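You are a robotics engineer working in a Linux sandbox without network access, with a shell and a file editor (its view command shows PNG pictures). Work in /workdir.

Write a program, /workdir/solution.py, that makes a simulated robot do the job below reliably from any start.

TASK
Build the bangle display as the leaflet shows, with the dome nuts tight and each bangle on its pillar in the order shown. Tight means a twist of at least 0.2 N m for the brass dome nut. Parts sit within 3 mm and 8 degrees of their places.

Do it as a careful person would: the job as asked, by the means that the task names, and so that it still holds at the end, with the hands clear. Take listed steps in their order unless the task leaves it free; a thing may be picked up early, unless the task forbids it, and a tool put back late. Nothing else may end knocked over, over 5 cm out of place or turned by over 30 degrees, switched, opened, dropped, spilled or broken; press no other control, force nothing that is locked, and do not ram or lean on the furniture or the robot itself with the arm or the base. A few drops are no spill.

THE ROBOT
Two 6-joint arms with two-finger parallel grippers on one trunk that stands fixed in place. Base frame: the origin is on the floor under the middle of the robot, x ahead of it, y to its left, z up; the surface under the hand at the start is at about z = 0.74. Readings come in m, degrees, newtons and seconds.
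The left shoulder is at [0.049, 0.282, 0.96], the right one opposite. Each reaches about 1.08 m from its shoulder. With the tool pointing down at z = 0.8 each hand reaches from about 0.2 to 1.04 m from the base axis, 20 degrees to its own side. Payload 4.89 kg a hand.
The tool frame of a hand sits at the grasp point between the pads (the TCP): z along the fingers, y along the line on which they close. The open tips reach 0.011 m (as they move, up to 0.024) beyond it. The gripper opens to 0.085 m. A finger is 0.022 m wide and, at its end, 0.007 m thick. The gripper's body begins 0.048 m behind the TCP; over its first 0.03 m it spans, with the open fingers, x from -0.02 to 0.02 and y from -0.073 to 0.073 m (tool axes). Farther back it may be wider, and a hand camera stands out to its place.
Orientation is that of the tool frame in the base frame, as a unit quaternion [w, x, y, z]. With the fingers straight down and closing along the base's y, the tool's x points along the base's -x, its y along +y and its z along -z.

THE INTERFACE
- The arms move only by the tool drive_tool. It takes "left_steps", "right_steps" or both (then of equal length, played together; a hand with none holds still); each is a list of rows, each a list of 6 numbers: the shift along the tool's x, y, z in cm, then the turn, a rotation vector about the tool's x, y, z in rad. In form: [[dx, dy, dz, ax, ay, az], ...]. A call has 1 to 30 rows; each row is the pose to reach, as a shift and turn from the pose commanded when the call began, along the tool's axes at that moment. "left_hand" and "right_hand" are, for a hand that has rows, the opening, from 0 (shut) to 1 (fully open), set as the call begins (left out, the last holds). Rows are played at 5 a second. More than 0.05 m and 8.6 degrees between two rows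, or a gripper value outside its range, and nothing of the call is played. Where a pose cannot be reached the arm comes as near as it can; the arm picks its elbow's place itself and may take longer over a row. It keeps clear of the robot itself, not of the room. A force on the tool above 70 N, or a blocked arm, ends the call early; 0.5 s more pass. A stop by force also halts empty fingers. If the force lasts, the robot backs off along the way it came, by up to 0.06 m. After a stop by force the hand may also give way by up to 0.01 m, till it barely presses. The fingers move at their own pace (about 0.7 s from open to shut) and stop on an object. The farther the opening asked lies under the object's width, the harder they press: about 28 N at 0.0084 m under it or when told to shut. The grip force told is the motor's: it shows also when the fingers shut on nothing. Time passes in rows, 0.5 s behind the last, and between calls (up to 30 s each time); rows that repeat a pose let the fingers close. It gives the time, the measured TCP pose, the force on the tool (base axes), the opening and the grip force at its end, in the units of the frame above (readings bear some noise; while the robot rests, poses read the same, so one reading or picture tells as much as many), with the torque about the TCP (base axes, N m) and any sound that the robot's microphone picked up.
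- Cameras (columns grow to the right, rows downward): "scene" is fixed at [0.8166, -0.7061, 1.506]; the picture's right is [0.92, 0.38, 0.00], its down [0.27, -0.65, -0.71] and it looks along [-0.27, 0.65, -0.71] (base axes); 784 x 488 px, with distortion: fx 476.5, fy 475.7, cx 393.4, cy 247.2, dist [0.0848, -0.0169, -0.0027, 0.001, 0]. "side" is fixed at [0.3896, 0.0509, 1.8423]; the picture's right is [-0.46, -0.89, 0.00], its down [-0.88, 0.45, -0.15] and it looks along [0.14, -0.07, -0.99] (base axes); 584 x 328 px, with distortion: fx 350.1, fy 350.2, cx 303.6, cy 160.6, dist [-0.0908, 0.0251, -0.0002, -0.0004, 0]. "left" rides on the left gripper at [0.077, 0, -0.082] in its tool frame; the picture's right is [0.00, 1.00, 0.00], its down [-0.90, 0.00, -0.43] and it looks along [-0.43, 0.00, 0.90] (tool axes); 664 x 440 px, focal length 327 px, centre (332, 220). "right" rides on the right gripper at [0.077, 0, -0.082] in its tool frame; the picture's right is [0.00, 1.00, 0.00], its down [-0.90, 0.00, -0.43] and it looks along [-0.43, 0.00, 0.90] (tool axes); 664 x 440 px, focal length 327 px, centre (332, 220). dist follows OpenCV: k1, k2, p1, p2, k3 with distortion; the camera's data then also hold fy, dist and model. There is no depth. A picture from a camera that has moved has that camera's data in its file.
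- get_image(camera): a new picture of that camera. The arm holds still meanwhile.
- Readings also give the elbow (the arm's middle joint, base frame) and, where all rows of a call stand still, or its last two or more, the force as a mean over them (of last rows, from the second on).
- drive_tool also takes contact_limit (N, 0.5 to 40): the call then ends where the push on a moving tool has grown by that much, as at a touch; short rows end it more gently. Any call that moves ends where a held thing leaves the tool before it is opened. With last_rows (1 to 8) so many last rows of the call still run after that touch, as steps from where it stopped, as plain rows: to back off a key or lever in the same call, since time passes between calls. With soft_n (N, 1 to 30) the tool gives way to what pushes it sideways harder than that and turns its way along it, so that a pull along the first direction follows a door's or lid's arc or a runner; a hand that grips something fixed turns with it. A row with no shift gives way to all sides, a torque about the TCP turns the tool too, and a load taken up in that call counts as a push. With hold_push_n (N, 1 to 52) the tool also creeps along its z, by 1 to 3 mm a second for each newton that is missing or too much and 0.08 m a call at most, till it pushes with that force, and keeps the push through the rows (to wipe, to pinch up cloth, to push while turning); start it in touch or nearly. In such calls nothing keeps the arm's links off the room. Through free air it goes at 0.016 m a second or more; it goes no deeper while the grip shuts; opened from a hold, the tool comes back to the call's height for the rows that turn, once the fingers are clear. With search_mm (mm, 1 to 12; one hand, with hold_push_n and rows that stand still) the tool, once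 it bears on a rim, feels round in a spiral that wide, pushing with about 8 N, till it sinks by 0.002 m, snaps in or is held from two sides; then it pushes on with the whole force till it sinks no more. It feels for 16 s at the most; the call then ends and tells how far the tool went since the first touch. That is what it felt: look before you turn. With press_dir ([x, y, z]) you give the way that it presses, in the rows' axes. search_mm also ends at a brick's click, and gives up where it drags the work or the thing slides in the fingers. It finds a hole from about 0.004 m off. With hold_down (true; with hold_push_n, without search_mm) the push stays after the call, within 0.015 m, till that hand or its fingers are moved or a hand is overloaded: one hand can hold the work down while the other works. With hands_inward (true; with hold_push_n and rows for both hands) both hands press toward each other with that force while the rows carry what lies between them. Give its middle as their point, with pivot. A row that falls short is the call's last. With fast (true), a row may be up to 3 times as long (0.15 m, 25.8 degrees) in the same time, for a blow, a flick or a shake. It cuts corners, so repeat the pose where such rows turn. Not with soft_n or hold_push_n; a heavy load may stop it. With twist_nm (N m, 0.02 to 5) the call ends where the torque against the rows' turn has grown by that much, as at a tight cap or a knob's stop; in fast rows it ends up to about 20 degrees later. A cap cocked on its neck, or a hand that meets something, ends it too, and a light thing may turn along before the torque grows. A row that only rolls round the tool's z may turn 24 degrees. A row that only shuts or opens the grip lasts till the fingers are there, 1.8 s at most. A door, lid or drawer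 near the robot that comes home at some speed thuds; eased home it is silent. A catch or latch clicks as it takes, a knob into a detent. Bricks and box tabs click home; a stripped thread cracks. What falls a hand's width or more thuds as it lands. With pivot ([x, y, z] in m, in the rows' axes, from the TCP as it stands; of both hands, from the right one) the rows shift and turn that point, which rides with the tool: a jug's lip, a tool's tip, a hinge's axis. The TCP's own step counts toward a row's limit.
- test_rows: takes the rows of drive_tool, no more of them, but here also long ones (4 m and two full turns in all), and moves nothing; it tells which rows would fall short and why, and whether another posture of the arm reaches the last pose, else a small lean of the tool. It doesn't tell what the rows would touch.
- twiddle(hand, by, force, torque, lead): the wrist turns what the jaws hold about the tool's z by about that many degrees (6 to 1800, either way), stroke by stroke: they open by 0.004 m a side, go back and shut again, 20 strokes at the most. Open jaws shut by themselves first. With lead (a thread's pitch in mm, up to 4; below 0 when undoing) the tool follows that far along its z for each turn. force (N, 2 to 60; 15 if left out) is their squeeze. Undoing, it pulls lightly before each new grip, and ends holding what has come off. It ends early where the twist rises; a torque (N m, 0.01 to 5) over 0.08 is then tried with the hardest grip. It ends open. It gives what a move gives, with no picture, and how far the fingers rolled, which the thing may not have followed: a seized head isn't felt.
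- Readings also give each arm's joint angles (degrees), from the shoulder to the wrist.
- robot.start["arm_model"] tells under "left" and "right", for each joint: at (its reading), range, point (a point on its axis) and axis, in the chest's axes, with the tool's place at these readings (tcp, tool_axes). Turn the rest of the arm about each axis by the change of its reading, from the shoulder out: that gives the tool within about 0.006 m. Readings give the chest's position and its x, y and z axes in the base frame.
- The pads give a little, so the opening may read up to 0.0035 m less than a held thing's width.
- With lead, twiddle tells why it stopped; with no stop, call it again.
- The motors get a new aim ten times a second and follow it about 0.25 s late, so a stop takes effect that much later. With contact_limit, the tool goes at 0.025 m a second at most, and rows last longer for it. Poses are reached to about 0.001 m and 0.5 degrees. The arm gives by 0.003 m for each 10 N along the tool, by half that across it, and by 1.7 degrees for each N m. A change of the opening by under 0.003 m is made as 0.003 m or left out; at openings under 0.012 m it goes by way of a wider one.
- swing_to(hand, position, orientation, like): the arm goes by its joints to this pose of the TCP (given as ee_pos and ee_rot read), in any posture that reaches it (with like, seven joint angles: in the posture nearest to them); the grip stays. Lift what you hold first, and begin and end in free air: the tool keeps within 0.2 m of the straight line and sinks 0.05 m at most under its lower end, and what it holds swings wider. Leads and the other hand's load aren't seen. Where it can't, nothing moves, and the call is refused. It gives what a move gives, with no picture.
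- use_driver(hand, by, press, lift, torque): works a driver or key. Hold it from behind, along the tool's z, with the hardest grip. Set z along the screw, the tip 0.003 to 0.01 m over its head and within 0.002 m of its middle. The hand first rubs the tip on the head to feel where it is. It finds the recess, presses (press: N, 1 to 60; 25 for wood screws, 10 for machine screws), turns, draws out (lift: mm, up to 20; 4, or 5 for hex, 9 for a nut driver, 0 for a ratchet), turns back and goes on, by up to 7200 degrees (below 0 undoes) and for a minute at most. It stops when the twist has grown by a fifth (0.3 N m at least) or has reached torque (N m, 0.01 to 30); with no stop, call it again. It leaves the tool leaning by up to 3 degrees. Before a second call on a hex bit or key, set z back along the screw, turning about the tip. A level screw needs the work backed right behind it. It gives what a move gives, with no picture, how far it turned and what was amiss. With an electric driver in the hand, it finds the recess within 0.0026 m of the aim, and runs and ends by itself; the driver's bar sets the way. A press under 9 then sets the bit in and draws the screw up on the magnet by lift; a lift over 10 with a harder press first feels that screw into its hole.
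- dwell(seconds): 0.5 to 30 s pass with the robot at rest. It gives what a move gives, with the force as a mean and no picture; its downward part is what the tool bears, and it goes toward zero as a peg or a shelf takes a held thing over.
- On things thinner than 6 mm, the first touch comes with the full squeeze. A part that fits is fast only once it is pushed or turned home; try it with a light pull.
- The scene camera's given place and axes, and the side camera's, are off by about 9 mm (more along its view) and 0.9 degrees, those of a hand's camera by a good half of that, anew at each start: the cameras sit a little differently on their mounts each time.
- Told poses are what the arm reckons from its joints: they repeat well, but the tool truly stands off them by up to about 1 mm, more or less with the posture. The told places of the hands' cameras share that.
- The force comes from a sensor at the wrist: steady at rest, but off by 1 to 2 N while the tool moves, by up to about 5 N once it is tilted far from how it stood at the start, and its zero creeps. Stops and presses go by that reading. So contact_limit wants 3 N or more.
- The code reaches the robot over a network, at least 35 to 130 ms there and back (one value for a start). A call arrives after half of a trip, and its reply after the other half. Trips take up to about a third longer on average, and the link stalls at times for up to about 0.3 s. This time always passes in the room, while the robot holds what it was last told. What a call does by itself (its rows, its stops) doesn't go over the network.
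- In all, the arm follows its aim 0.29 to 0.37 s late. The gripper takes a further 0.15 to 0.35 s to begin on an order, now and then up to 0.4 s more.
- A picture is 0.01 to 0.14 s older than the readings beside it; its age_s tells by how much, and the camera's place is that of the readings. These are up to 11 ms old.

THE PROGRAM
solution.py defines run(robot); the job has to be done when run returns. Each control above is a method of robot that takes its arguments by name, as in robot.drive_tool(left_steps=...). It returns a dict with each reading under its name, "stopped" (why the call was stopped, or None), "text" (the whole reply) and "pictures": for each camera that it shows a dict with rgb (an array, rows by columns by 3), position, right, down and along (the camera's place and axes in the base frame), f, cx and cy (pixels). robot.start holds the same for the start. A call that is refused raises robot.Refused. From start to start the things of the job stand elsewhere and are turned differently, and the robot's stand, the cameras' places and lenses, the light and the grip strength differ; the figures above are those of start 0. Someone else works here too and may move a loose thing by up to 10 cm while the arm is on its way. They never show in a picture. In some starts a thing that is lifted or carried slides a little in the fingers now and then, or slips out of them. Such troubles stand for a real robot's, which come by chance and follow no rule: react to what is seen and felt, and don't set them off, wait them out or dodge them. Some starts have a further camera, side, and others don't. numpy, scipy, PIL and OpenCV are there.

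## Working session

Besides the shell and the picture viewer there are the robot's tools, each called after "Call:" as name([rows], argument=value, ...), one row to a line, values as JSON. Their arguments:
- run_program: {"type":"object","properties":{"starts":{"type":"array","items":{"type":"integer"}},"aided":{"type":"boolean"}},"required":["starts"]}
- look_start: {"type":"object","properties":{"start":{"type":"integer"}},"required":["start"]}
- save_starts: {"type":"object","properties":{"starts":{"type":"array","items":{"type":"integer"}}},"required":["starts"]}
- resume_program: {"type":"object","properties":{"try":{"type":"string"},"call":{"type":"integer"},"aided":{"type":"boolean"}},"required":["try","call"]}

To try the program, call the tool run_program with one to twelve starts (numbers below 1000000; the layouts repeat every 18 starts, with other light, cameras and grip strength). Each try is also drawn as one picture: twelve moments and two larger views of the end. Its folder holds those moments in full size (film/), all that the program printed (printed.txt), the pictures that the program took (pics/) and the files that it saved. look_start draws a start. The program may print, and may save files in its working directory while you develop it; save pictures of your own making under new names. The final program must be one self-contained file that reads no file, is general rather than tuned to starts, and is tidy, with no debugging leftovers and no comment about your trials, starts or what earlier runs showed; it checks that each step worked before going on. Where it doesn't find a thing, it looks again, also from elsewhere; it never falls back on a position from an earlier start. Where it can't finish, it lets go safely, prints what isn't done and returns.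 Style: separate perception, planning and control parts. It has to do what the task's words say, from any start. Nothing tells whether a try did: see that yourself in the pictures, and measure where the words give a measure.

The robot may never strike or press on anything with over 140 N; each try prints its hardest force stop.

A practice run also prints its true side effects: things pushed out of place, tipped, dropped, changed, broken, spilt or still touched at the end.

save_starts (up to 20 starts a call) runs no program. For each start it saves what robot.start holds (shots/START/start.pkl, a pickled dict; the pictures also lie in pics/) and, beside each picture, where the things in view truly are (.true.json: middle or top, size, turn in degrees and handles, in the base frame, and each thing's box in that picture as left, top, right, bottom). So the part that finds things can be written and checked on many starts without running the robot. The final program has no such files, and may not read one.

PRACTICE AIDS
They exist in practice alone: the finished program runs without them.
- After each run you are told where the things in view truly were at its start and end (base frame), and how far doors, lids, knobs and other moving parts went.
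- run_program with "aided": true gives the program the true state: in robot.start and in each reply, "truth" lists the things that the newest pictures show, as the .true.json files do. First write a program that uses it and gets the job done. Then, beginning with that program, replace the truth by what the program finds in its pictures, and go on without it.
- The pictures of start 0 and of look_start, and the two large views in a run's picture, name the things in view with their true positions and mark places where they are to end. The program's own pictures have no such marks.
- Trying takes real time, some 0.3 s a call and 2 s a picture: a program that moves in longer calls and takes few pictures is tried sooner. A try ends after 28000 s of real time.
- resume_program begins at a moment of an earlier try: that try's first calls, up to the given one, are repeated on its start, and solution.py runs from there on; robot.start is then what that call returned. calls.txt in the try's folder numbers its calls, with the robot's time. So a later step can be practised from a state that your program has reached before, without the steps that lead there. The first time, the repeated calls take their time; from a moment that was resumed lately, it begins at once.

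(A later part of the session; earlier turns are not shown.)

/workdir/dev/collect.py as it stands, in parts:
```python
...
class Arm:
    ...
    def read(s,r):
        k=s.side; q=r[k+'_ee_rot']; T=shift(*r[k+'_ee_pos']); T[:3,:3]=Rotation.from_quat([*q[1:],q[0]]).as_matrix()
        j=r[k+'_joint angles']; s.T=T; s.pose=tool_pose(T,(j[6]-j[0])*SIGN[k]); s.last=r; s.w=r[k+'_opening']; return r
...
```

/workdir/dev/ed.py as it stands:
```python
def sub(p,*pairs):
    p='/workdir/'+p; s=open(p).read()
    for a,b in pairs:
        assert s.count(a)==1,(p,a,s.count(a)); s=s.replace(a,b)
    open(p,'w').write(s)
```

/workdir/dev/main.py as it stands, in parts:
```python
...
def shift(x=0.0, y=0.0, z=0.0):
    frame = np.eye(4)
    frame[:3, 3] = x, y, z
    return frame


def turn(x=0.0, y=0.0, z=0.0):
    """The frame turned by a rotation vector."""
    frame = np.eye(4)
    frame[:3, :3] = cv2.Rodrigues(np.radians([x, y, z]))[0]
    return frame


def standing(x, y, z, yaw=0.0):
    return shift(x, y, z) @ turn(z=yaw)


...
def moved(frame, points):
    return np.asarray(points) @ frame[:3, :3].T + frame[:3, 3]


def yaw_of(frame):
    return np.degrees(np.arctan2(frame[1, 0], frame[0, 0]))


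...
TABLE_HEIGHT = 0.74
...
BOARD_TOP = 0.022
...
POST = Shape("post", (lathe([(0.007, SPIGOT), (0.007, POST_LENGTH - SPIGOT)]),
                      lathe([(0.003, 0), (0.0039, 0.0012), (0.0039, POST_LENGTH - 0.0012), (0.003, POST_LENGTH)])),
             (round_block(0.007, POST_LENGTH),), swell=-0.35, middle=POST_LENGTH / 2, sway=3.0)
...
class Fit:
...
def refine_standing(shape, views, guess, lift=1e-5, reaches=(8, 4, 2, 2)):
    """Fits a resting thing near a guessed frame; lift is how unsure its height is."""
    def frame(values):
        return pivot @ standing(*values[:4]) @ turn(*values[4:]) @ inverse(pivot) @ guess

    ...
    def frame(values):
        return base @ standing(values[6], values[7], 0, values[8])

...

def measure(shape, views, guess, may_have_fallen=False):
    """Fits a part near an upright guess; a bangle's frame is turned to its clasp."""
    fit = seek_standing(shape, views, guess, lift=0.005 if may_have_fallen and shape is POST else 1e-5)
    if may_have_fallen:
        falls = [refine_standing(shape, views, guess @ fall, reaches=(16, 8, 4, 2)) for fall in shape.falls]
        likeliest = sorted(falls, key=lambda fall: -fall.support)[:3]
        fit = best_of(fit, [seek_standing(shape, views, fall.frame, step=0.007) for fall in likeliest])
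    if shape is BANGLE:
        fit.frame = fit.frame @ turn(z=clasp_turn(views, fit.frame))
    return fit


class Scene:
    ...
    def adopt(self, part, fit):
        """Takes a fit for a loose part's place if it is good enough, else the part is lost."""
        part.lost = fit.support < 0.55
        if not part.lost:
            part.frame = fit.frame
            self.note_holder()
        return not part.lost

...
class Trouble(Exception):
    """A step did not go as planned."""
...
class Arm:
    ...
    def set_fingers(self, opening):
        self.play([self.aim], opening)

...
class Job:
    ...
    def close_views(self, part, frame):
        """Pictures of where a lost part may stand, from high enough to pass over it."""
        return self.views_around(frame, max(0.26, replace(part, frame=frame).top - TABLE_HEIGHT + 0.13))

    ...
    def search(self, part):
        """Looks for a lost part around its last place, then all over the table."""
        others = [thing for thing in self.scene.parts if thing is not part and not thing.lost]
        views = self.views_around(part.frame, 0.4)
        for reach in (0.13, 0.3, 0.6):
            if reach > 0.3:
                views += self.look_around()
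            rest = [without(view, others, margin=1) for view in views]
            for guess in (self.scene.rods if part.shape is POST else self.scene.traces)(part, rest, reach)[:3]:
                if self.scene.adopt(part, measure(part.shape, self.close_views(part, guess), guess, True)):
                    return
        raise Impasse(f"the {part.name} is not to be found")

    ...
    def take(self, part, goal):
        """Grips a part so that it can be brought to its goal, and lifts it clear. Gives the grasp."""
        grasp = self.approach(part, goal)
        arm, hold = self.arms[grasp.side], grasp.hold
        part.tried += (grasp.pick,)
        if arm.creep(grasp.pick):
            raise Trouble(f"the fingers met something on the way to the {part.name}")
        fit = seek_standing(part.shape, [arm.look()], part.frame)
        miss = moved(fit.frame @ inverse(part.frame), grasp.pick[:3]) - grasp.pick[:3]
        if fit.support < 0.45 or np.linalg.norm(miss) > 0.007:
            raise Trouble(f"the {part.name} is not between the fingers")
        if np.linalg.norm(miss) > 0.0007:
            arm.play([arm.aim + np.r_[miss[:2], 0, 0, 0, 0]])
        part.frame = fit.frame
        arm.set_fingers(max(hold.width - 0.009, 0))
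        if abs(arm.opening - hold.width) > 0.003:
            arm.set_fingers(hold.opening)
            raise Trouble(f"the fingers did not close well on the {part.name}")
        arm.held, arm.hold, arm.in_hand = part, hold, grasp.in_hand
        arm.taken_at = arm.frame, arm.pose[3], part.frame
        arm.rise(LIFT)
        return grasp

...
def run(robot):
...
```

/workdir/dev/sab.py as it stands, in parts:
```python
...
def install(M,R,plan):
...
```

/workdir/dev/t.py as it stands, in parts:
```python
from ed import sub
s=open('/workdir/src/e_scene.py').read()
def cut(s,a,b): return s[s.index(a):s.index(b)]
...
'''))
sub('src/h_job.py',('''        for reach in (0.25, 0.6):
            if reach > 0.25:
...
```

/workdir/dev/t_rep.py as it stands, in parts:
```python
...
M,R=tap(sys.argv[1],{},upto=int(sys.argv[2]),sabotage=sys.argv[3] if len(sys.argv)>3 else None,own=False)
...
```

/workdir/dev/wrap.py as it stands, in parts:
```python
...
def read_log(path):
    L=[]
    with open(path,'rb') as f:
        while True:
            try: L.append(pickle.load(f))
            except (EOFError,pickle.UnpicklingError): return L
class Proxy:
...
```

```bash
cd /workdir/runs; for r in 100 101 103 105 106 108; do echo == $r; awk '/SAB dropped/{p=1} p' 035_start$r/trace.txt | grep -E 'SAB|!!|found|plan|measure|mount|fingers' | head -24 | cut -c1-170; done
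```

```text
== 100
 532 1176.4 SAB dropped [0.85 0.   0.79]
 532 1176.4 !! free dropped on purpose
 533 1177.6   fingers 35.4 35.1 F [-0.8 -0.4  0.2]
 534 1179.3 === mount post [-50.  46.   8.   0.]
 534 1179.3 !! search post [847.2   2.7 787.1 -15.3]
 548 1217.0   measure post 3 sup 0.88/423 [736.2  96.4 768.  -52.8] axis [ 0.91 -0.4   0.01]
 548 1217.0 found [736.2  96.4 768.  -52.8]
 548 1217.0 !! free there is no way to take the post to its place
 549 1218.5   fingers 90.3 85.3 F [0.1 0.6 0.6]
 550 1220.3 === mount post [-50.  46.   8.   0.]
 550 1220.3 !! search post [736.2  96.4 768.  -52.8]
 562 1251.8   measure post 3 sup 0.71/427 [721.  104.1 767.8 -49.9] axis [ 0.91 -0.41  0.01]
 562 1251.8 found [721.  104.1 767.8 -49.9]
 562 1251.8 !! free there is no way to take the post to its place
 563 1253.3   fingers 90.3 85.3 F [-0.4  1.   0.8]
 564 1255.0 === mount post [-50.  46.   8.   0.]
 564 1255.0 !! search post [721.  104.1 767.8 -49.9]
 576 1286.5   measure post 3 sup 0.02/462 [612.8 448.2 745.1 -78.9] axis [ 0.09 -0.64  0.76]
 600 1349.2   measure post 3 sup 0.20/525 [658.5 744.1 781.4 -67.7] axis [ 0.31 -0.75  0.58]
 606 1363.4   measure post 3 sup 0.17/498 [332.1 476.6 830.5 -60.6] axis [ 0.45 -0.79  0.42]
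 612 1379.2   measure post 3 sup 0.18/546 [670.5 729.8 773.1 -68.6] axis [ 0.3  -0.76  0.58]
 612 1379.2 !! free None
 613 1380.4   fingers 90.3 85.3 F [-0.2  0.   0.9]
== 101
 558 1192.8 SAB dropped [0.69 0.01 0.79]
 558 1192.8 !! free dropped on purpose
 559 1194.1   fingers 34.7 34.7 F [0.6 1.2 0.2]
 560 1195.8 === mount post [-50.  46.   8.   0.]
 560 1195.8 !! search post [687.4  12.7 791.3   0.1]
 572 1222.8   measure post 3 sup 0.97/207 [ 686.4   13.7  745.6 -128.6] axis [ 0. -0.  1.]
 572 1222.8 found [ 686.4   13.7  745.6 -128.6]
 572 1222.8 plan left [686.5  13.6 879.6 -91.1  -0.1   0. ] [620.2 114.5 882.  -88.4  -0.    0. ] 4.2 clutter 
 574 1225.3   measure post 1 sup 1.00/61 [ 686.1   12.8  745.6 -128.6] axis [0. 0. 1.]
 574 1225.3 plan left [686.2  13.2 879.6 -91.1  -0.   -0.2] [620.2 114.5 882.  -88.4  -0.    0. ] 4.1 clutter 0
 578 1233.9   fingers 5.0 14.0 F [0.5 1.1 0.4]
 646 1318.8   fingers 30.0 30.4 F [0.8 1.7 0.4]
 648 1320.5 SAB post [('way', 0.5)]
 648 1320.5 === mount post [50. 46.  8.  0.]
 648 1320.5 plan right [703.3 -38.3 880.   -0.   -0.1   0.1] [622.7  14.5 882.    1.5   0.    0. ] 5.0 clutter 
 651 1330.6   measure post 1 sup 1.00/62 [703.7 -38.1 746.   -0. ] axis [-0. -0.  1.]
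 651 1330.6 plan right [703.4 -38.4 880.    0.    0.2   0.2] [622.7  14.5 882.    1.5   0.    0. ] 4.0 clutter 0
 655 1339.6   fingers 5.0 14.0 F [ 0.8 -0.8 -0.3]
 658 1345.0   fingers 30.0 30.4 F [ 1.7 -1.  -1.2]
 658 1345.0 SAB dropped [ 0.66 -0.01  0.79]
 658 1345.0 !! free dropped on purpose
 659 1346.3   fingers 35.4 35.7 F [ 1.5 -1.  -0.9]
 660 1348.0 === mount post [50. 46.  8.  0.]
 660 1348.0 !! search post [663.6 -12.4 786.9   0.8]
== 103
 605 1284.8 SAB dropped [ 0.74 -0.08  0.79]
 605 1284.8 !! free dropped on purpose
 606 1285.9   fingers 35.4 35.6 F [ 1.  -0.7 -0.4]
 607 1287.5 === mount post [-50.  46.   8.   0.]
 607 1287.5 !! search post [739.2 -79.3 790.7  -0. ]
 619 1314.1   measure post 3 sup 0.93/204 [ 739.3  -79.7  745.4 -137.8] axis [-0. -0.  1.]
 619 1314.1 found [ 739.3  -79.7  745.4 -137.8]
 619 1314.1 plan right [ 739.2  -80.3  879.4 -100.3    0.     0.3] [628.4  85.8 882.  -58.1  -0.    0. ] 4.7 clutter 
 621 1316.8   measure post 1 sup 0.94/62 [ 739.4  -79.3  745.4 -137.8] axis [-0.   -0.01  1.  ]
 621 1316.8 plan right [ 739.1  -80.   879.4 -100.3    0.1    0.3] [628.4  85.8 882.  -58.1  -0.    0. ] 4.5 clutter 0
 625 1325.2   fingers 5.0 14.0 F [ 1.5 -0.6  1.6]
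 636 1342.7   fingers 30.0 30.4 F [ 1.9 -1.3  0.3]
 638 1344.3 SAB post [('way', 0.5)]
 638 1344.3 === mount post [50. 46.  8.  0.]
 638 1344.3 plan right [ 741.5 -133.5  880.   -52.5   -0.2   -0. ] [632.1 -14.4 882.  -50.6  -0.    0. ] 5.1 clutter 
 640 1347.6   measure post 1 sup 0.92/60 [ 741.2 -133.2  746.    -0. ] axis [0. 0. 1.]
 640 1347.6 plan right [ 741.2 -133.1  880.   -52.5   -0.    -0.1] [632.1 -14.4 882.  -50.6  -0.    0. ] 4.1 clutter 0
 644 1356.0   fingers 5.0 13.6 F [ 1.6 -0.3 -0.2]
 647 1361.4   fingers 30.0 30.4 F [ 1.7 -0.7  0.4]
 647 1361.4 SAB dropped [ 0.69 -0.07  0.79]
 647 1361.4 !! free dropped on purpose
 648 1362.6   fingers 35.4 35.6 F [ 1.6 -0.7  0.1]
 649 1364.3 === mount post [50. 46.  8.  0.]
 649 1364.3 !! search post [686.9 -73.5 787.6   0.7]
== 105
 533 1148.9 SAB dropped [ 0.74 -0.14  0.79]
 533 1148.9 !! free dropped on purpose
 534 1150.0   fingers 34.5 34.8 F [ 0.4  0.7 -0.1]
 535 1151.8 === mount post [50. 46.  8.  0.]
 535 1151.8 !! search post [ 744.9 -141.5  786.8   -1.8]
 547 1178.4   measure post 3 sup 0.40/411 [ 626.2 -424.1  765.1 -169.4] axis [ 0.98  0.2  -0.03]
 553 1194.6   measure post 3 sup 0.10/526 [ 784.  -378.   792.7    6.4] axis [-0.99 -0.15 -0.  ]
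 577 1252.4   measure post 3 sup 1.00/396 [ 626.  -439.6  746.7  105.8] axis [ 0.98  0.19 -0.  ]
 577 1252.4 found [ 626.  -439.6  746.7  105.8]
 577 1252.4 plan right [ 660.7 -432.9  768.4   11.1   29.3    6.2] [688.8 -80.6 875.7 -42.8 -44.   40.8] 3.8 clutter 
 579 1259.0   measure post 1 sup 1.00/145 [ 626.4 -439.6  746.4   87.7] axis [0.98 0.19 0.  ]
 579 1259.0 plan right [ 751.7 -415.1  768.5   11.4  -29.4   -5.2] [651.2 -66.7 875.7   2.2  60.    2.3] 3.3 clutter 17
 581 1264.4   measure post 1 sup 1.00/175 [ 625.7 -439.7  747.1  120.5] axis [ 0.98  0.19 -0.01]
 581 1264.4 plan right [ 751.2 -415.2  768.1   11.4  -29.9   -5.1] [651.2 -66.7 875.7   2.2  60.    2.3] 3.4 clutter 35
 586 1275.0   fingers 5.0 13.9 F [ 0.4 -0.8 -0.5]
 595 1298.8   fingers 24.0 24.0 F [1.  0.9 2.1]
 597 1300.6 SAB header sign []
 597 1300.6 === mount header sign [  0.  46. 157.   0.]
 597 1300.6 plan right [776.6   7.6 780.4  85.6   0.   -0. ] [670.9 -15.6 937.4  92.1  -0.    0. ] 5.7 clutter 
 599 1307.3   measure header sign 1 sup 0.99/217 [776.6   7.  740.  -94.5] axis [-0.  0.  1.]
 599 1307.3 plan right [776.6   7.  780.4  85.5   0.   -0. ] [670.9 -15.6 937.4  92.1  -0.    0. ] 4.2 clutter 33
 603 1316.6   fingers 9.0 18.0 F [-0.2  0.7  0.7]
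 613 1332.9   fingers 34.0 34.3 F [ 0.5  0.2 -0.6]
 615 1334.6 !! free None
== 106
 493 1128.6 SAB dropped [ 0.81 -0.12  0.79]
 493 1128.6 !! free dropped on purpose
 494 1130.0   fingers 34.6 34.8 F [-0.2  0.1  1.5]
 495 1131.8 === mount post [-50.  46.   8.   0.]
 495 1131.8 !! search post [ 806.9 -121.7  787.2   -1.3]
 507 1159.9   measure post 3 sup 0.78/395 [ 756.7 -283.2  761.5  -35.6] axis [ 0.05  1.   -0.01]
 507 1159.9 found [ 756.7 -283.2  761.5  -35.6]
 507 1159.9 !! free there is no way to take the post to its place
 508 1161.6   fingers 90.2 85.2 F [0.2 0.2 2. ]
 509 1163.4 === mount post [-50.  46.   8.   0.]
 509 1163.4 !! search post [ 756.7 -283.2  761.5  -35.6]
 521 1194.2   measure post 3 sup 0.86/382 [ 755.8 -303.8  748.1 -132.7] axis [ 0.05  1.   -0.  ]
 521 1194.2 found [ 755.8 -303.8  748.1 -132.7]
 521 1194.2 !! free there is no way to take the post to its place
 522 1195.8   fingers 90.2 85.2 F [ 0.1 -0.1  1.6]
 523 1197.7 === mount post [-50.  46.   8.   0.]
 523 1197.7 !! search post [ 755.8 -303.8  748.1 -132.7]
 535 1228.7   measure post 3 sup 0.85/382 [ 764.3 -140.8  748.5  117.8] axis [-0.05 -1.   -0.01]
 535 1228.7 found [ 764.3 -140.8  748.5  117.8]
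 535 1228.7 !! free there is no way to take the post to its place
 536 1230.4   fingers 90.2 85.2 F [-0.1  0.2  1.8]
 537 1232.2 === mount post [-50.  46.   8.   0.]
 537 1232.2 !! search post [ 764.3 -140.8  748.5  117.8]
 549 1262.8   measure post 3 sup 0.83/382 [ 755.9 -303.7  747.8  175.6] axis [0.05 1.   0.  ]
== 108
 522 1139.7 SAB dropped [ 0.75 -0.11  0.79]
 522 1139.7 !! free dropped on purpose
 523 1141.0   fingers 34.6 34.4 F [0.1 1.1 0.9]
 524 1142.8 === mount post [-50.  46.   8.   0.]
 524 1142.8 !! search post [ 750.3 -108.4  790.8   -0.2]
 537 1177.4   measure post 3 sup 0.57/407 [689.8  57.1 746.5 -92.7] axis [-0.06 -0.99  0.13]
 537 1177.4 found [689.8  57.1 746.5 -92.7]
 537 1177.4 !! free there is no way to take the post to its place
 538 1178.9   fingers 90.2 85.2 F [0.1 0.3 0.9]
 539 1180.7 === mount post [-50.  46.   8.   0.]
 545 1194.4 !! search post [689.8  57.1 746.5 -92.7]
 558 1225.8   measure post 3 sup 0.96/214 [ 750.8 -109.2  746.   127.1] axis [-0. -0.  1.]
 558 1225.8 found [ 750.8 -109.2  746.   127.1]
 558 1225.8 plan right [ 750.7 -109.2  879.9   59.6    0.     0. ] [666.3  66.1 882.   57.   -0.   -0. ] 5.0 clutter 
 560 1231.7   measure post 1 sup 0.97/64 [ 750.5 -109.8  746.   127.1] axis [0. 0. 1.]
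 560 1231.7 plan right [ 750.8 -109.5  879.9   59.6   -0.1   -0.2] [666.3  66.1 882.   57.   -0.   -0. ] 4.1 clutter 0
 564 1240.5   fingers 5.0 14.0 F [0.  1.2 1.2]
 615 1304.6   fingers 30.0 29.6 F [0.3 1.6 1. ]
 617 1306.3 SAB post [('way', 0.5)]
 617 1306.3 === mount post [50. 46.  8.  0.]
 617 1306.3 plan right [ 733.8 -160.7  880.    60.     0.    -0.1] [661.2 -34.1 882.   56.9  -0.   -0. ] 5.1 clutter 
 619 1309.7   measure post 1 sup 0.95/65 [ 733.6 -161.4  746.    -0. ] axis [0. 0. 1.]
 619 1309.7 plan right [ 733.9 -160.7  880.    60.    -0.1   -0.3] [661.2 -34.1 882.   56.9  -0.   -0. ] 4.0 clutter 0
 623 1318.5   fingers 5.0 13.6 F [-0.3  1.   1.6]
```

```bash
cd /workdir/dev; cat t_pic.py; ls ../runs/035_start108/pics | tail -5; ls ../runs/035_start108/film
```

```text
from data import *
import sys
ims=[]
for run,n in [a.split(':') for a in sys.argv[1:]]:
    L=wrap.read_log(f'/workdir/runs/{run}/log.pkl'); r=wrap.unpack(L[int(n)][2])
    im=np.ascontiguousarray(list(r['pictures'].values())[0]['rgb'][...,::-1]); cv2.putText(im,f'{run} {n}',(5,20),0,0.6,(0,0,255),2); ims.append(im)
while len(ims)%2: ims.append(ims[0]*0)
cv2.imwrite('/tmp/v.png',np.vstack([np.hstack(ims[i:i+2]) for i in range(0,len(ims),2)]))
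807_right.png
812_right.json
812_right.png
815_right.json
815_right.png
00_0s.png
01_44s.png
02_100s.png
03_162s.png
04_259s.png
05_369s.png
06_569s.png
07_784s.png
08_974s.png
09_1143s.png
10_1410s.png
11_1646s.png
```

```bash
cd /workdir/runs; awk '$1>=623' 035_start108/trace.txt | cut -c1-170 | head -44; awk '$1>=533 && $1<=577' 035_start105/trace.txt | cut -c1-170|head
```

```text
 623 1318.5   fingers 5.0 13.6 F [-0.3  1.   1.6]
 626 1324.0   fingers 30.0 29.6 F [0.  1.1 1. ]
 626 1324.0 SAB dropped [ 0.7  -0.1   0.79]
 626 1324.0 !! free dropped on purpose
 627 1325.1   fingers 34.6 34.8 F [-0.1  1.1  1. ]
 628 1326.9 === mount post [50. 46.  8.  0.]
 628 1326.9 !! search post [698.1 -97.3 787.   -1.4]
 640 1354.9   measure post 3 sup 0.56/438 [ 679.5 -267.9  740.1   82.8] axis [0.1  0.92 0.38]
 640 1354.9 found [ 679.5 -267.9  740.1   82.8]
 640 1354.9 plan right [ 690.7 -158.3  808.4   83.8   -0.4   -7.8] [660.  -55.8 875.7  86.9   3.2  59.9] 3.7 clutter 
 643 1363.5   measure post 1 sup 0.66/174 [ 679.  -271.2  739.1   82.8] axis [0.1  0.92 0.39]
 643 1363.5 plan right [ 690.4 -162.6  808.8   83.7   -0.4   -7.1] [660.  -55.8 875.7  86.9   3.2  59.9] 2.6 clutter 0
 645 1371.5   creep False [ 0.2 -0.  -0.3] z 808.5 F [-0.6  1.5  1. ]
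 646 1371.5   fit post sup 0.64/272 d [ 1.1 -0.3  0.6] [ 680.1 -271.5  739.7   82.6]
 647 1373.1   fingers 5.0 5.2 F [-0.6  1.5  1.2]
 648 1374.4   fingers 24.0 24.0 F [-0.8  1.7  1.2]
 648 1374.4 !! free the fingers did not close well on the post
 649 1375.8   fingers 29.0 29.2 F [-0.6  1.5  1. ]
 650 1377.5 === mount post [50. 46.  8.  0.]
 650 1377.5 plan right [ 690.1 -162.2  808.5  -95.8   -0.1   -7.6] [660.  -55.8 875.7 -93.1   3.2  59.9] 2.8 clutter 
 653 1386.5   measure post 1 sup 0.73/113 [ 678.1 -273.6  741.3   80.4] axis [0.13 0.92 0.36]
 653 1386.5 plan right [ 694.8 -149.6  807.9   81.8   -4.9  -38.5] [660.3 -50.8 888.7  86.9   1.6  30. ] 2.9 clutter 0
 656 1396.1   measure post 1 sup 0.82/143 [ 681.9 -274.5  746.8   80.3] axis [0.12 0.95 0.3 ]
 656 1396.1 plan right [ 697.8 -146.   804.3   82.4   -4.9  -42.6] [660.3 -50.8 888.7  86.9   1.6  30. ] 3.2 clutter 0
 658 1404.4   creep False [-0.5  0.8 -0.3] z 804.0 F [-1.5  1.2  1.5]
 659 1404.4   fit post sup 0.64/218 d [-2.9  1.5 -0.6] [ 679.  -273.   746.1   77.7]
 661 1406.9   fingers 5.0 4.4 F [-1.3  1.1  1.4]
 662 1408.5   fingers 24.0 24.4 F [-1.3  1.2  1. ]
 662 1408.5 !! free the fingers did not close well on the post
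 663 1409.8   fingers 29.4 29.2 F [-1.4  1.1  1.3]
 664 1411.6 === mount post [50. 46.  8.  0.]
 664 1411.6 plan right [ 694.7 -158.9  805.5  -98.6   -0.6  -12.4] [660.  -55.8 875.7 -93.1   3.2  59.9] 3.4 clutter 
 667 1421.3   measure post 1 sup 0.64/118 [ 678.4 -270.3  745.3   77.1] axis [0.14 0.94 0.31]
 667 1421.3 plan right [ 694.7 -157.   805.9  -99.    -0.5  -11.8] [660.  -55.8 875.7 -93.1   3.2  59.9] 3.3 clutter 0
 669 1429.4   creep False [ 0.4 -0.1 -0. ] z 805.9 F [-0.2  1.9  2.2]
 670 1429.4   fit post sup 0.68/123 d [ 0.4  4.3 -1.8] [ 678.8 -266.1  743.5   76.8]
 672 1432.0   fingers 5.0 4.8 F [-0.5  1.9  1.5]
 673 1433.4   fingers 24.0 23.6 F [-0.7  1.7  1.7]
 673 1433.4 !! free the fingers did not close well on the post
 674 1434.8   fingers 28.6 28.8 F [-0.4  2.   1.6]
 675 1436.5 === mount post [50. 46.  8.  0.]
 675 1436.5 plan right [ 698.9 -140.8  806.5 -100.2   -5.8  -40. ] [660.3 -50.8 888.7 -93.1   1.6  30. ] 3.5 clutter 
 677 1439.7   measure post 1 sup 0.71/102 [ 679.3 -268.   747.5   76.5] axis [0.15 0.95 0.29]
 677 1439.7 plan right [ 698.9 -139.5  803.9  -99.8   -6.   -42.9] [660.3 -50.8 888.7 -93.1   1.6  30. ] 4.4 clutter 0
 533 1148.9   fingers 30.0 29.5 F [0.5 0.1 0.1]
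 533 1148.9 SAB dropped [ 0.74 -0.14  0.79]
 533 1148.9 !! free dropped on purpose
 534 1150.0   fingers 34.5 34.8 F [ 0.4  0.7 -0.1]
 535 1151.8 === mount post [50. 46.  8.  0.]
 535 1151.8 !! search post [ 744.9 -141.5  786.8   -1.8]
 547 1178.4   measure post 3 sup 0.40/411 [ 626.2 -424.1  765.1 -169.4] axis [ 0.98  0.2  -0.03]
 553 1194.6   measure post 3 sup 0.10/526 [ 784.  -378.   792.7    6.4] axis [-0.99 -0.15 -0.  ]
 577 1252.4   measure post 3 sup 1.00/396 [ 626.  -439.6  746.7  105.8] axis [ 0.98  0.19 -0.  ]
 577 1252.4 found [ 626.  -439.6  746.7  105.8]
```

View /workdir/runs/035_start108/film/11_1646s.png

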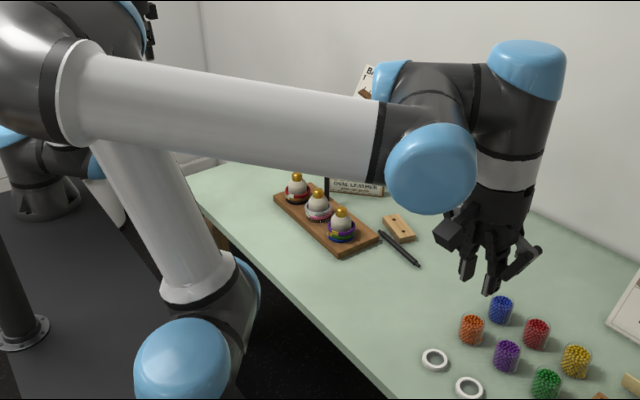

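```bash
cd /workdir/dev; cp -r ../src src_035; cat t_rep.py; python3 - <<'E'
import ed
ed.sub('src/e_scene.py',('''def measure(shape, views, guess, may_have_fallen=False):
    """Fits a part near an upright guess; a bangle's frame is turned to its clasp."""
''','''def lying_frames(shape, guess):
    """How a part that seems to be at a guess may in truth lie."""
    if shape is not POST:
        return [guess @ fall for fall in shape.falls]
    x, y, _ = moved(guess, [0, 0, POST.middle])
    return [standing(x, y, TABLE_HEIGHT + floor + 0.007, yaw_of(guess)) @ turn(y=90) @ shift(z=-POST.middle)
            for floor in (0, BOARD_TOP)]


def measure(shape, views, guess, may_have_fallen=False):
    """Fits a part near a guess; a bangle's frame is turned to its clasp."""
'''),
("[refine_standing(shape, views, guess @ fall, reaches=(16, 8, 4, 2)) for fall in shape.falls]","[refine_standing(shape, views, frame, reaches=(16, 8, 4, 2)) for frame in lying_frames(shape, guess)]"))
ed.sub('src/h_job.py',('''            for guess in (self.scene.rods if part.shape is POST else self.scene.traces)(part, rest, reach)[:3]:
                if self.scene.adopt(part, measure(part.shape, self.close_views(part, guess), guess, True)):
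                    return
''','''            fits = []
            for guess in (self.scene.rods if part.shape is POST else self.scene.traces)(part, rest, reach)[:3]:
                fits.append(measure(part.shape, self.close_views(part, guess), guess, True))
                if fits[-1].support > 0.75:
                    break
            if fits and self.scene.adopt(part, max(fits, key=lambda fit: fit.support)):
                return
'''),
('''            arm.set_fingers(hold.opening)
            raise Trouble(f"the fingers did not''','''            arm.set_fingers(hold.opening)
            part.lost = True
            raise Trouble(f"the fingers did not'''))
E
cat > t_post9.py <<'E'
from data import *
import main as N, importlib.util, glob, io
src=''.join(open(f).read() for f in sorted(glob.glob('/workdir/dev/src_035/?_*.py'))); open('/tmp/m035.py','w').write(src); sys.path.insert(0,'/tmp')
def one(run):
    import m035 as M, sab
    out=[]
    m0=M.measure
    def m(shape,views,guess,fallen=False):
        f=m0(shape,views,guess,fallen)
        if fallen and shape is M.POST:
            g=N.measure(N.POST,views,guess,True)
            out.append(f'{run} old {f.support:.2f} {(M.moved(f.frame,[0,0,.0815])*1000).round()} {f.frame[:3,2].round(2)}  new {g.support:.2f} {(M.moved(g.frame,[0,0,.0815])*1000).round()} {g.frame[:3,2].round(2)}')
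        return f
    M.measure=m
    R=wrap.Proxy(None,wrap.read_log(f'/workdir/runs/{run}/log.pkl'),None,None,io.StringIO()); sab.install(M,R,sab.PLANS['c'])
    try: M.run(R)
    except wrap.Done: pass
    return out[:5]
if __name__=='__main__':
    from multiprocessing import Pool
    for o in Pool(6,maxtasksperchild=1).map(one,[f'035_start{k}' for k in (100,101,103,105,106,108)],1): print('\n'.join(o))
E
python3 t_post9.py | grep -v -E '^(Trying|Stopped)'
```

```text
from data import *
import sys
M,R=tap(sys.argv[1],{},upto=int(sys.argv[2]),sabotage=sys.argv[3] if len(sys.argv)>3 else None,own=False)
print('replayed',R.n)
035_start100 old 0.88 [811.  63. 769.] [ 0.91 -0.4   0.01]  new 0.88 [811.  63. 769.] [ 0.91 -0.4   0.01]
035_start100 old 0.71 [795.  71. 768.] [ 0.91 -0.41  0.01]  new 0.71 [795.  71. 768.] [ 0.91 -0.41  0.01]
035_start100 old 0.02 [620. 396. 807.] [ 0.09 -0.64  0.76]  new 0.02 [620. 396. 807.] [ 0.09 -0.64  0.76]
035_start100 old 0.20 [684. 683. 829.] [ 0.31 -0.75  0.58]  new 0.20 [684. 683. 829.] [ 0.31 -0.75  0.58]
035_start100 old 0.17 [368. 412. 865.] [ 0.45 -0.79  0.42]  new 0.17 [368. 412. 865.] [ 0.45 -0.79  0.42]
035_start101 old 0.97 [686.  14. 827.] [ 0. -0.  1.]  new 0.97 [686.  14. 827.] [ 0. -0.  1.]
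035_start101 old 0.24 [477.  -1. 915.] [-0.01  1.    0.04]  new 0.24 [477.  -1. 915.] [-0.01  1.    0.04]
035_start101 old 0.75 [765.  -7. 776.] [-0.66 -0.72  0.21]  new 0.75 [765.  -7. 776.] [-0.66 -0.72  0.21]
035_start101 old 0.36 [654.  67. 746.] [-0.03  1.   -0.05]  new 0.52 [644.  67. 747.] [-0.03  1.   -0.02]
035_start101 old 0.49 [645.  77. 748.] [-0.03  1.    0.01]  new 0.49 [645.  77. 748.] [-0.03  1.    0.01]
035_start103 old 0.93 [739. -80. 827.] [-0. -0.  1.]  new 0.93 [739. -80. 827.] [-0. -0.  1.]
035_start103 old 0.85 [ 645. -176.  747.] [ 0.19  0.98 -0.02]  new 0.93 [ 643. -186.  747.] [ 0.19  0.98 -0.  ]
035_start105 old 0.40 [ 706. -408.  762.] [ 0.98  0.2  -0.03]  new 0.50 [ 704. -416.  769.] [ 0.98  0.18 -0.04]
035_start105 old 0.10 [ 703. -390.  792.] [-0.99 -0.15 -0.  ]  new 0.33 [ 707. -405.  747.] [-0.98 -0.19 -0.01]
035_start105 old 1.00 [ 706. -424.  747.] [ 0.98  0.19 -0.  ]  new 1.00 [ 706. -424.  747.] [ 0.98  0.19 -0.  ]
035_start106 old 0.78 [ 761. -202.  761.] [ 0.05  1.   -0.01]  new 0.78 [ 761. -202.  761.] [ 0.05  1.   -0.01]
035_start106 old 0.86 [ 760. -222.  748.] [ 0.05  1.   -0.  ]  new 0.86 [ 760. -222.  748.] [ 0.05  1.   -0.  ]
035_start106 old 0.85 [ 760. -222.  748.] [-0.05 -1.   -0.01]  new 0.85 [ 760. -222.  748.] [-0.05 -1.   -0.01]
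035_start106 old 0.83 [ 760. -222.  748.] [0.05 1.   0.  ]  new 0.83 [ 760. -222.  748.] [0.05 1.   0.  ]
035_start106 old 0.84 [ 760. -222.  747.] [-0.05 -1.   -0.  ]  new 0.84 [ 760. -222.  747.] [-0.05 -1.   -0.  ]
035_start108 old 0.57 [685. -24. 757.] [-0.06 -0.99  0.13]  new 0.57 [685. -24. 757.] [-0.06 -0.99  0.13]
035_start108 old 0.96 [ 751. -109.  827.] [-0. -0.  1.]  new 0.96 [ 751. -109.  827.] [-0. -0.  1.]
035_start108 old 0.56 [ 687. -193.  771.] [0.1  0.92 0.38]  new 0.92 [ 689. -189.  747.] [ 0.13  0.99 -0.01]
```

```bash
cd /workdir; cat src/?_*.py > solution.py; cat > dev/lint.py <<'E'
import ast,re,collections
s=open('/workdir/solution.py').read(); t=ast.parse(s)
for i,l in enumerate(s.splitlines(),1):
    if len(l)>120 or l!=l.rstrip(): print('line',i,len(l))
words=collections.Counter(re.findall(r'[A-Za-z_]\w*',s))
for n in ast.walk(t):
    names=[n.name] if isinstance(n,(ast.FunctionDef,ast.ClassDef)) else [n.id] if isinstance(n,ast.Name) and isinstance(n.ctx,ast.Store) else [a.asname or a.name for a in n.names] if isinstance(n,(ast.Import,ast.ImportFrom)) else []
    for k in names:
        if words[k]==1: print('unused',k)
for f in ast.walk(t):
    if isinstance(f,ast.FunctionDef):
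        loads={n.id for n in ast.walk(f) if isinstance(n,ast.Name) and isinstance(n.ctx,ast.Load)}
        for n in ast.walk(f):
            k=n.id if isinstance(n,ast.Name) and isinstance(n.ctx,ast.Store) else n.arg if isinstance(n,ast.arg) else None
            if k and k not in loads and k not in('_','self'): print('unused local',f.name,k)
print(len(s.splitlines()),'lines; blank triples',s.count('\n\n\n\n'))
E
python3 dev/lint.py; python3 -c "import solution"; cp -r src dev/src_036
```

```text
1808 lines; blank triples 0
```

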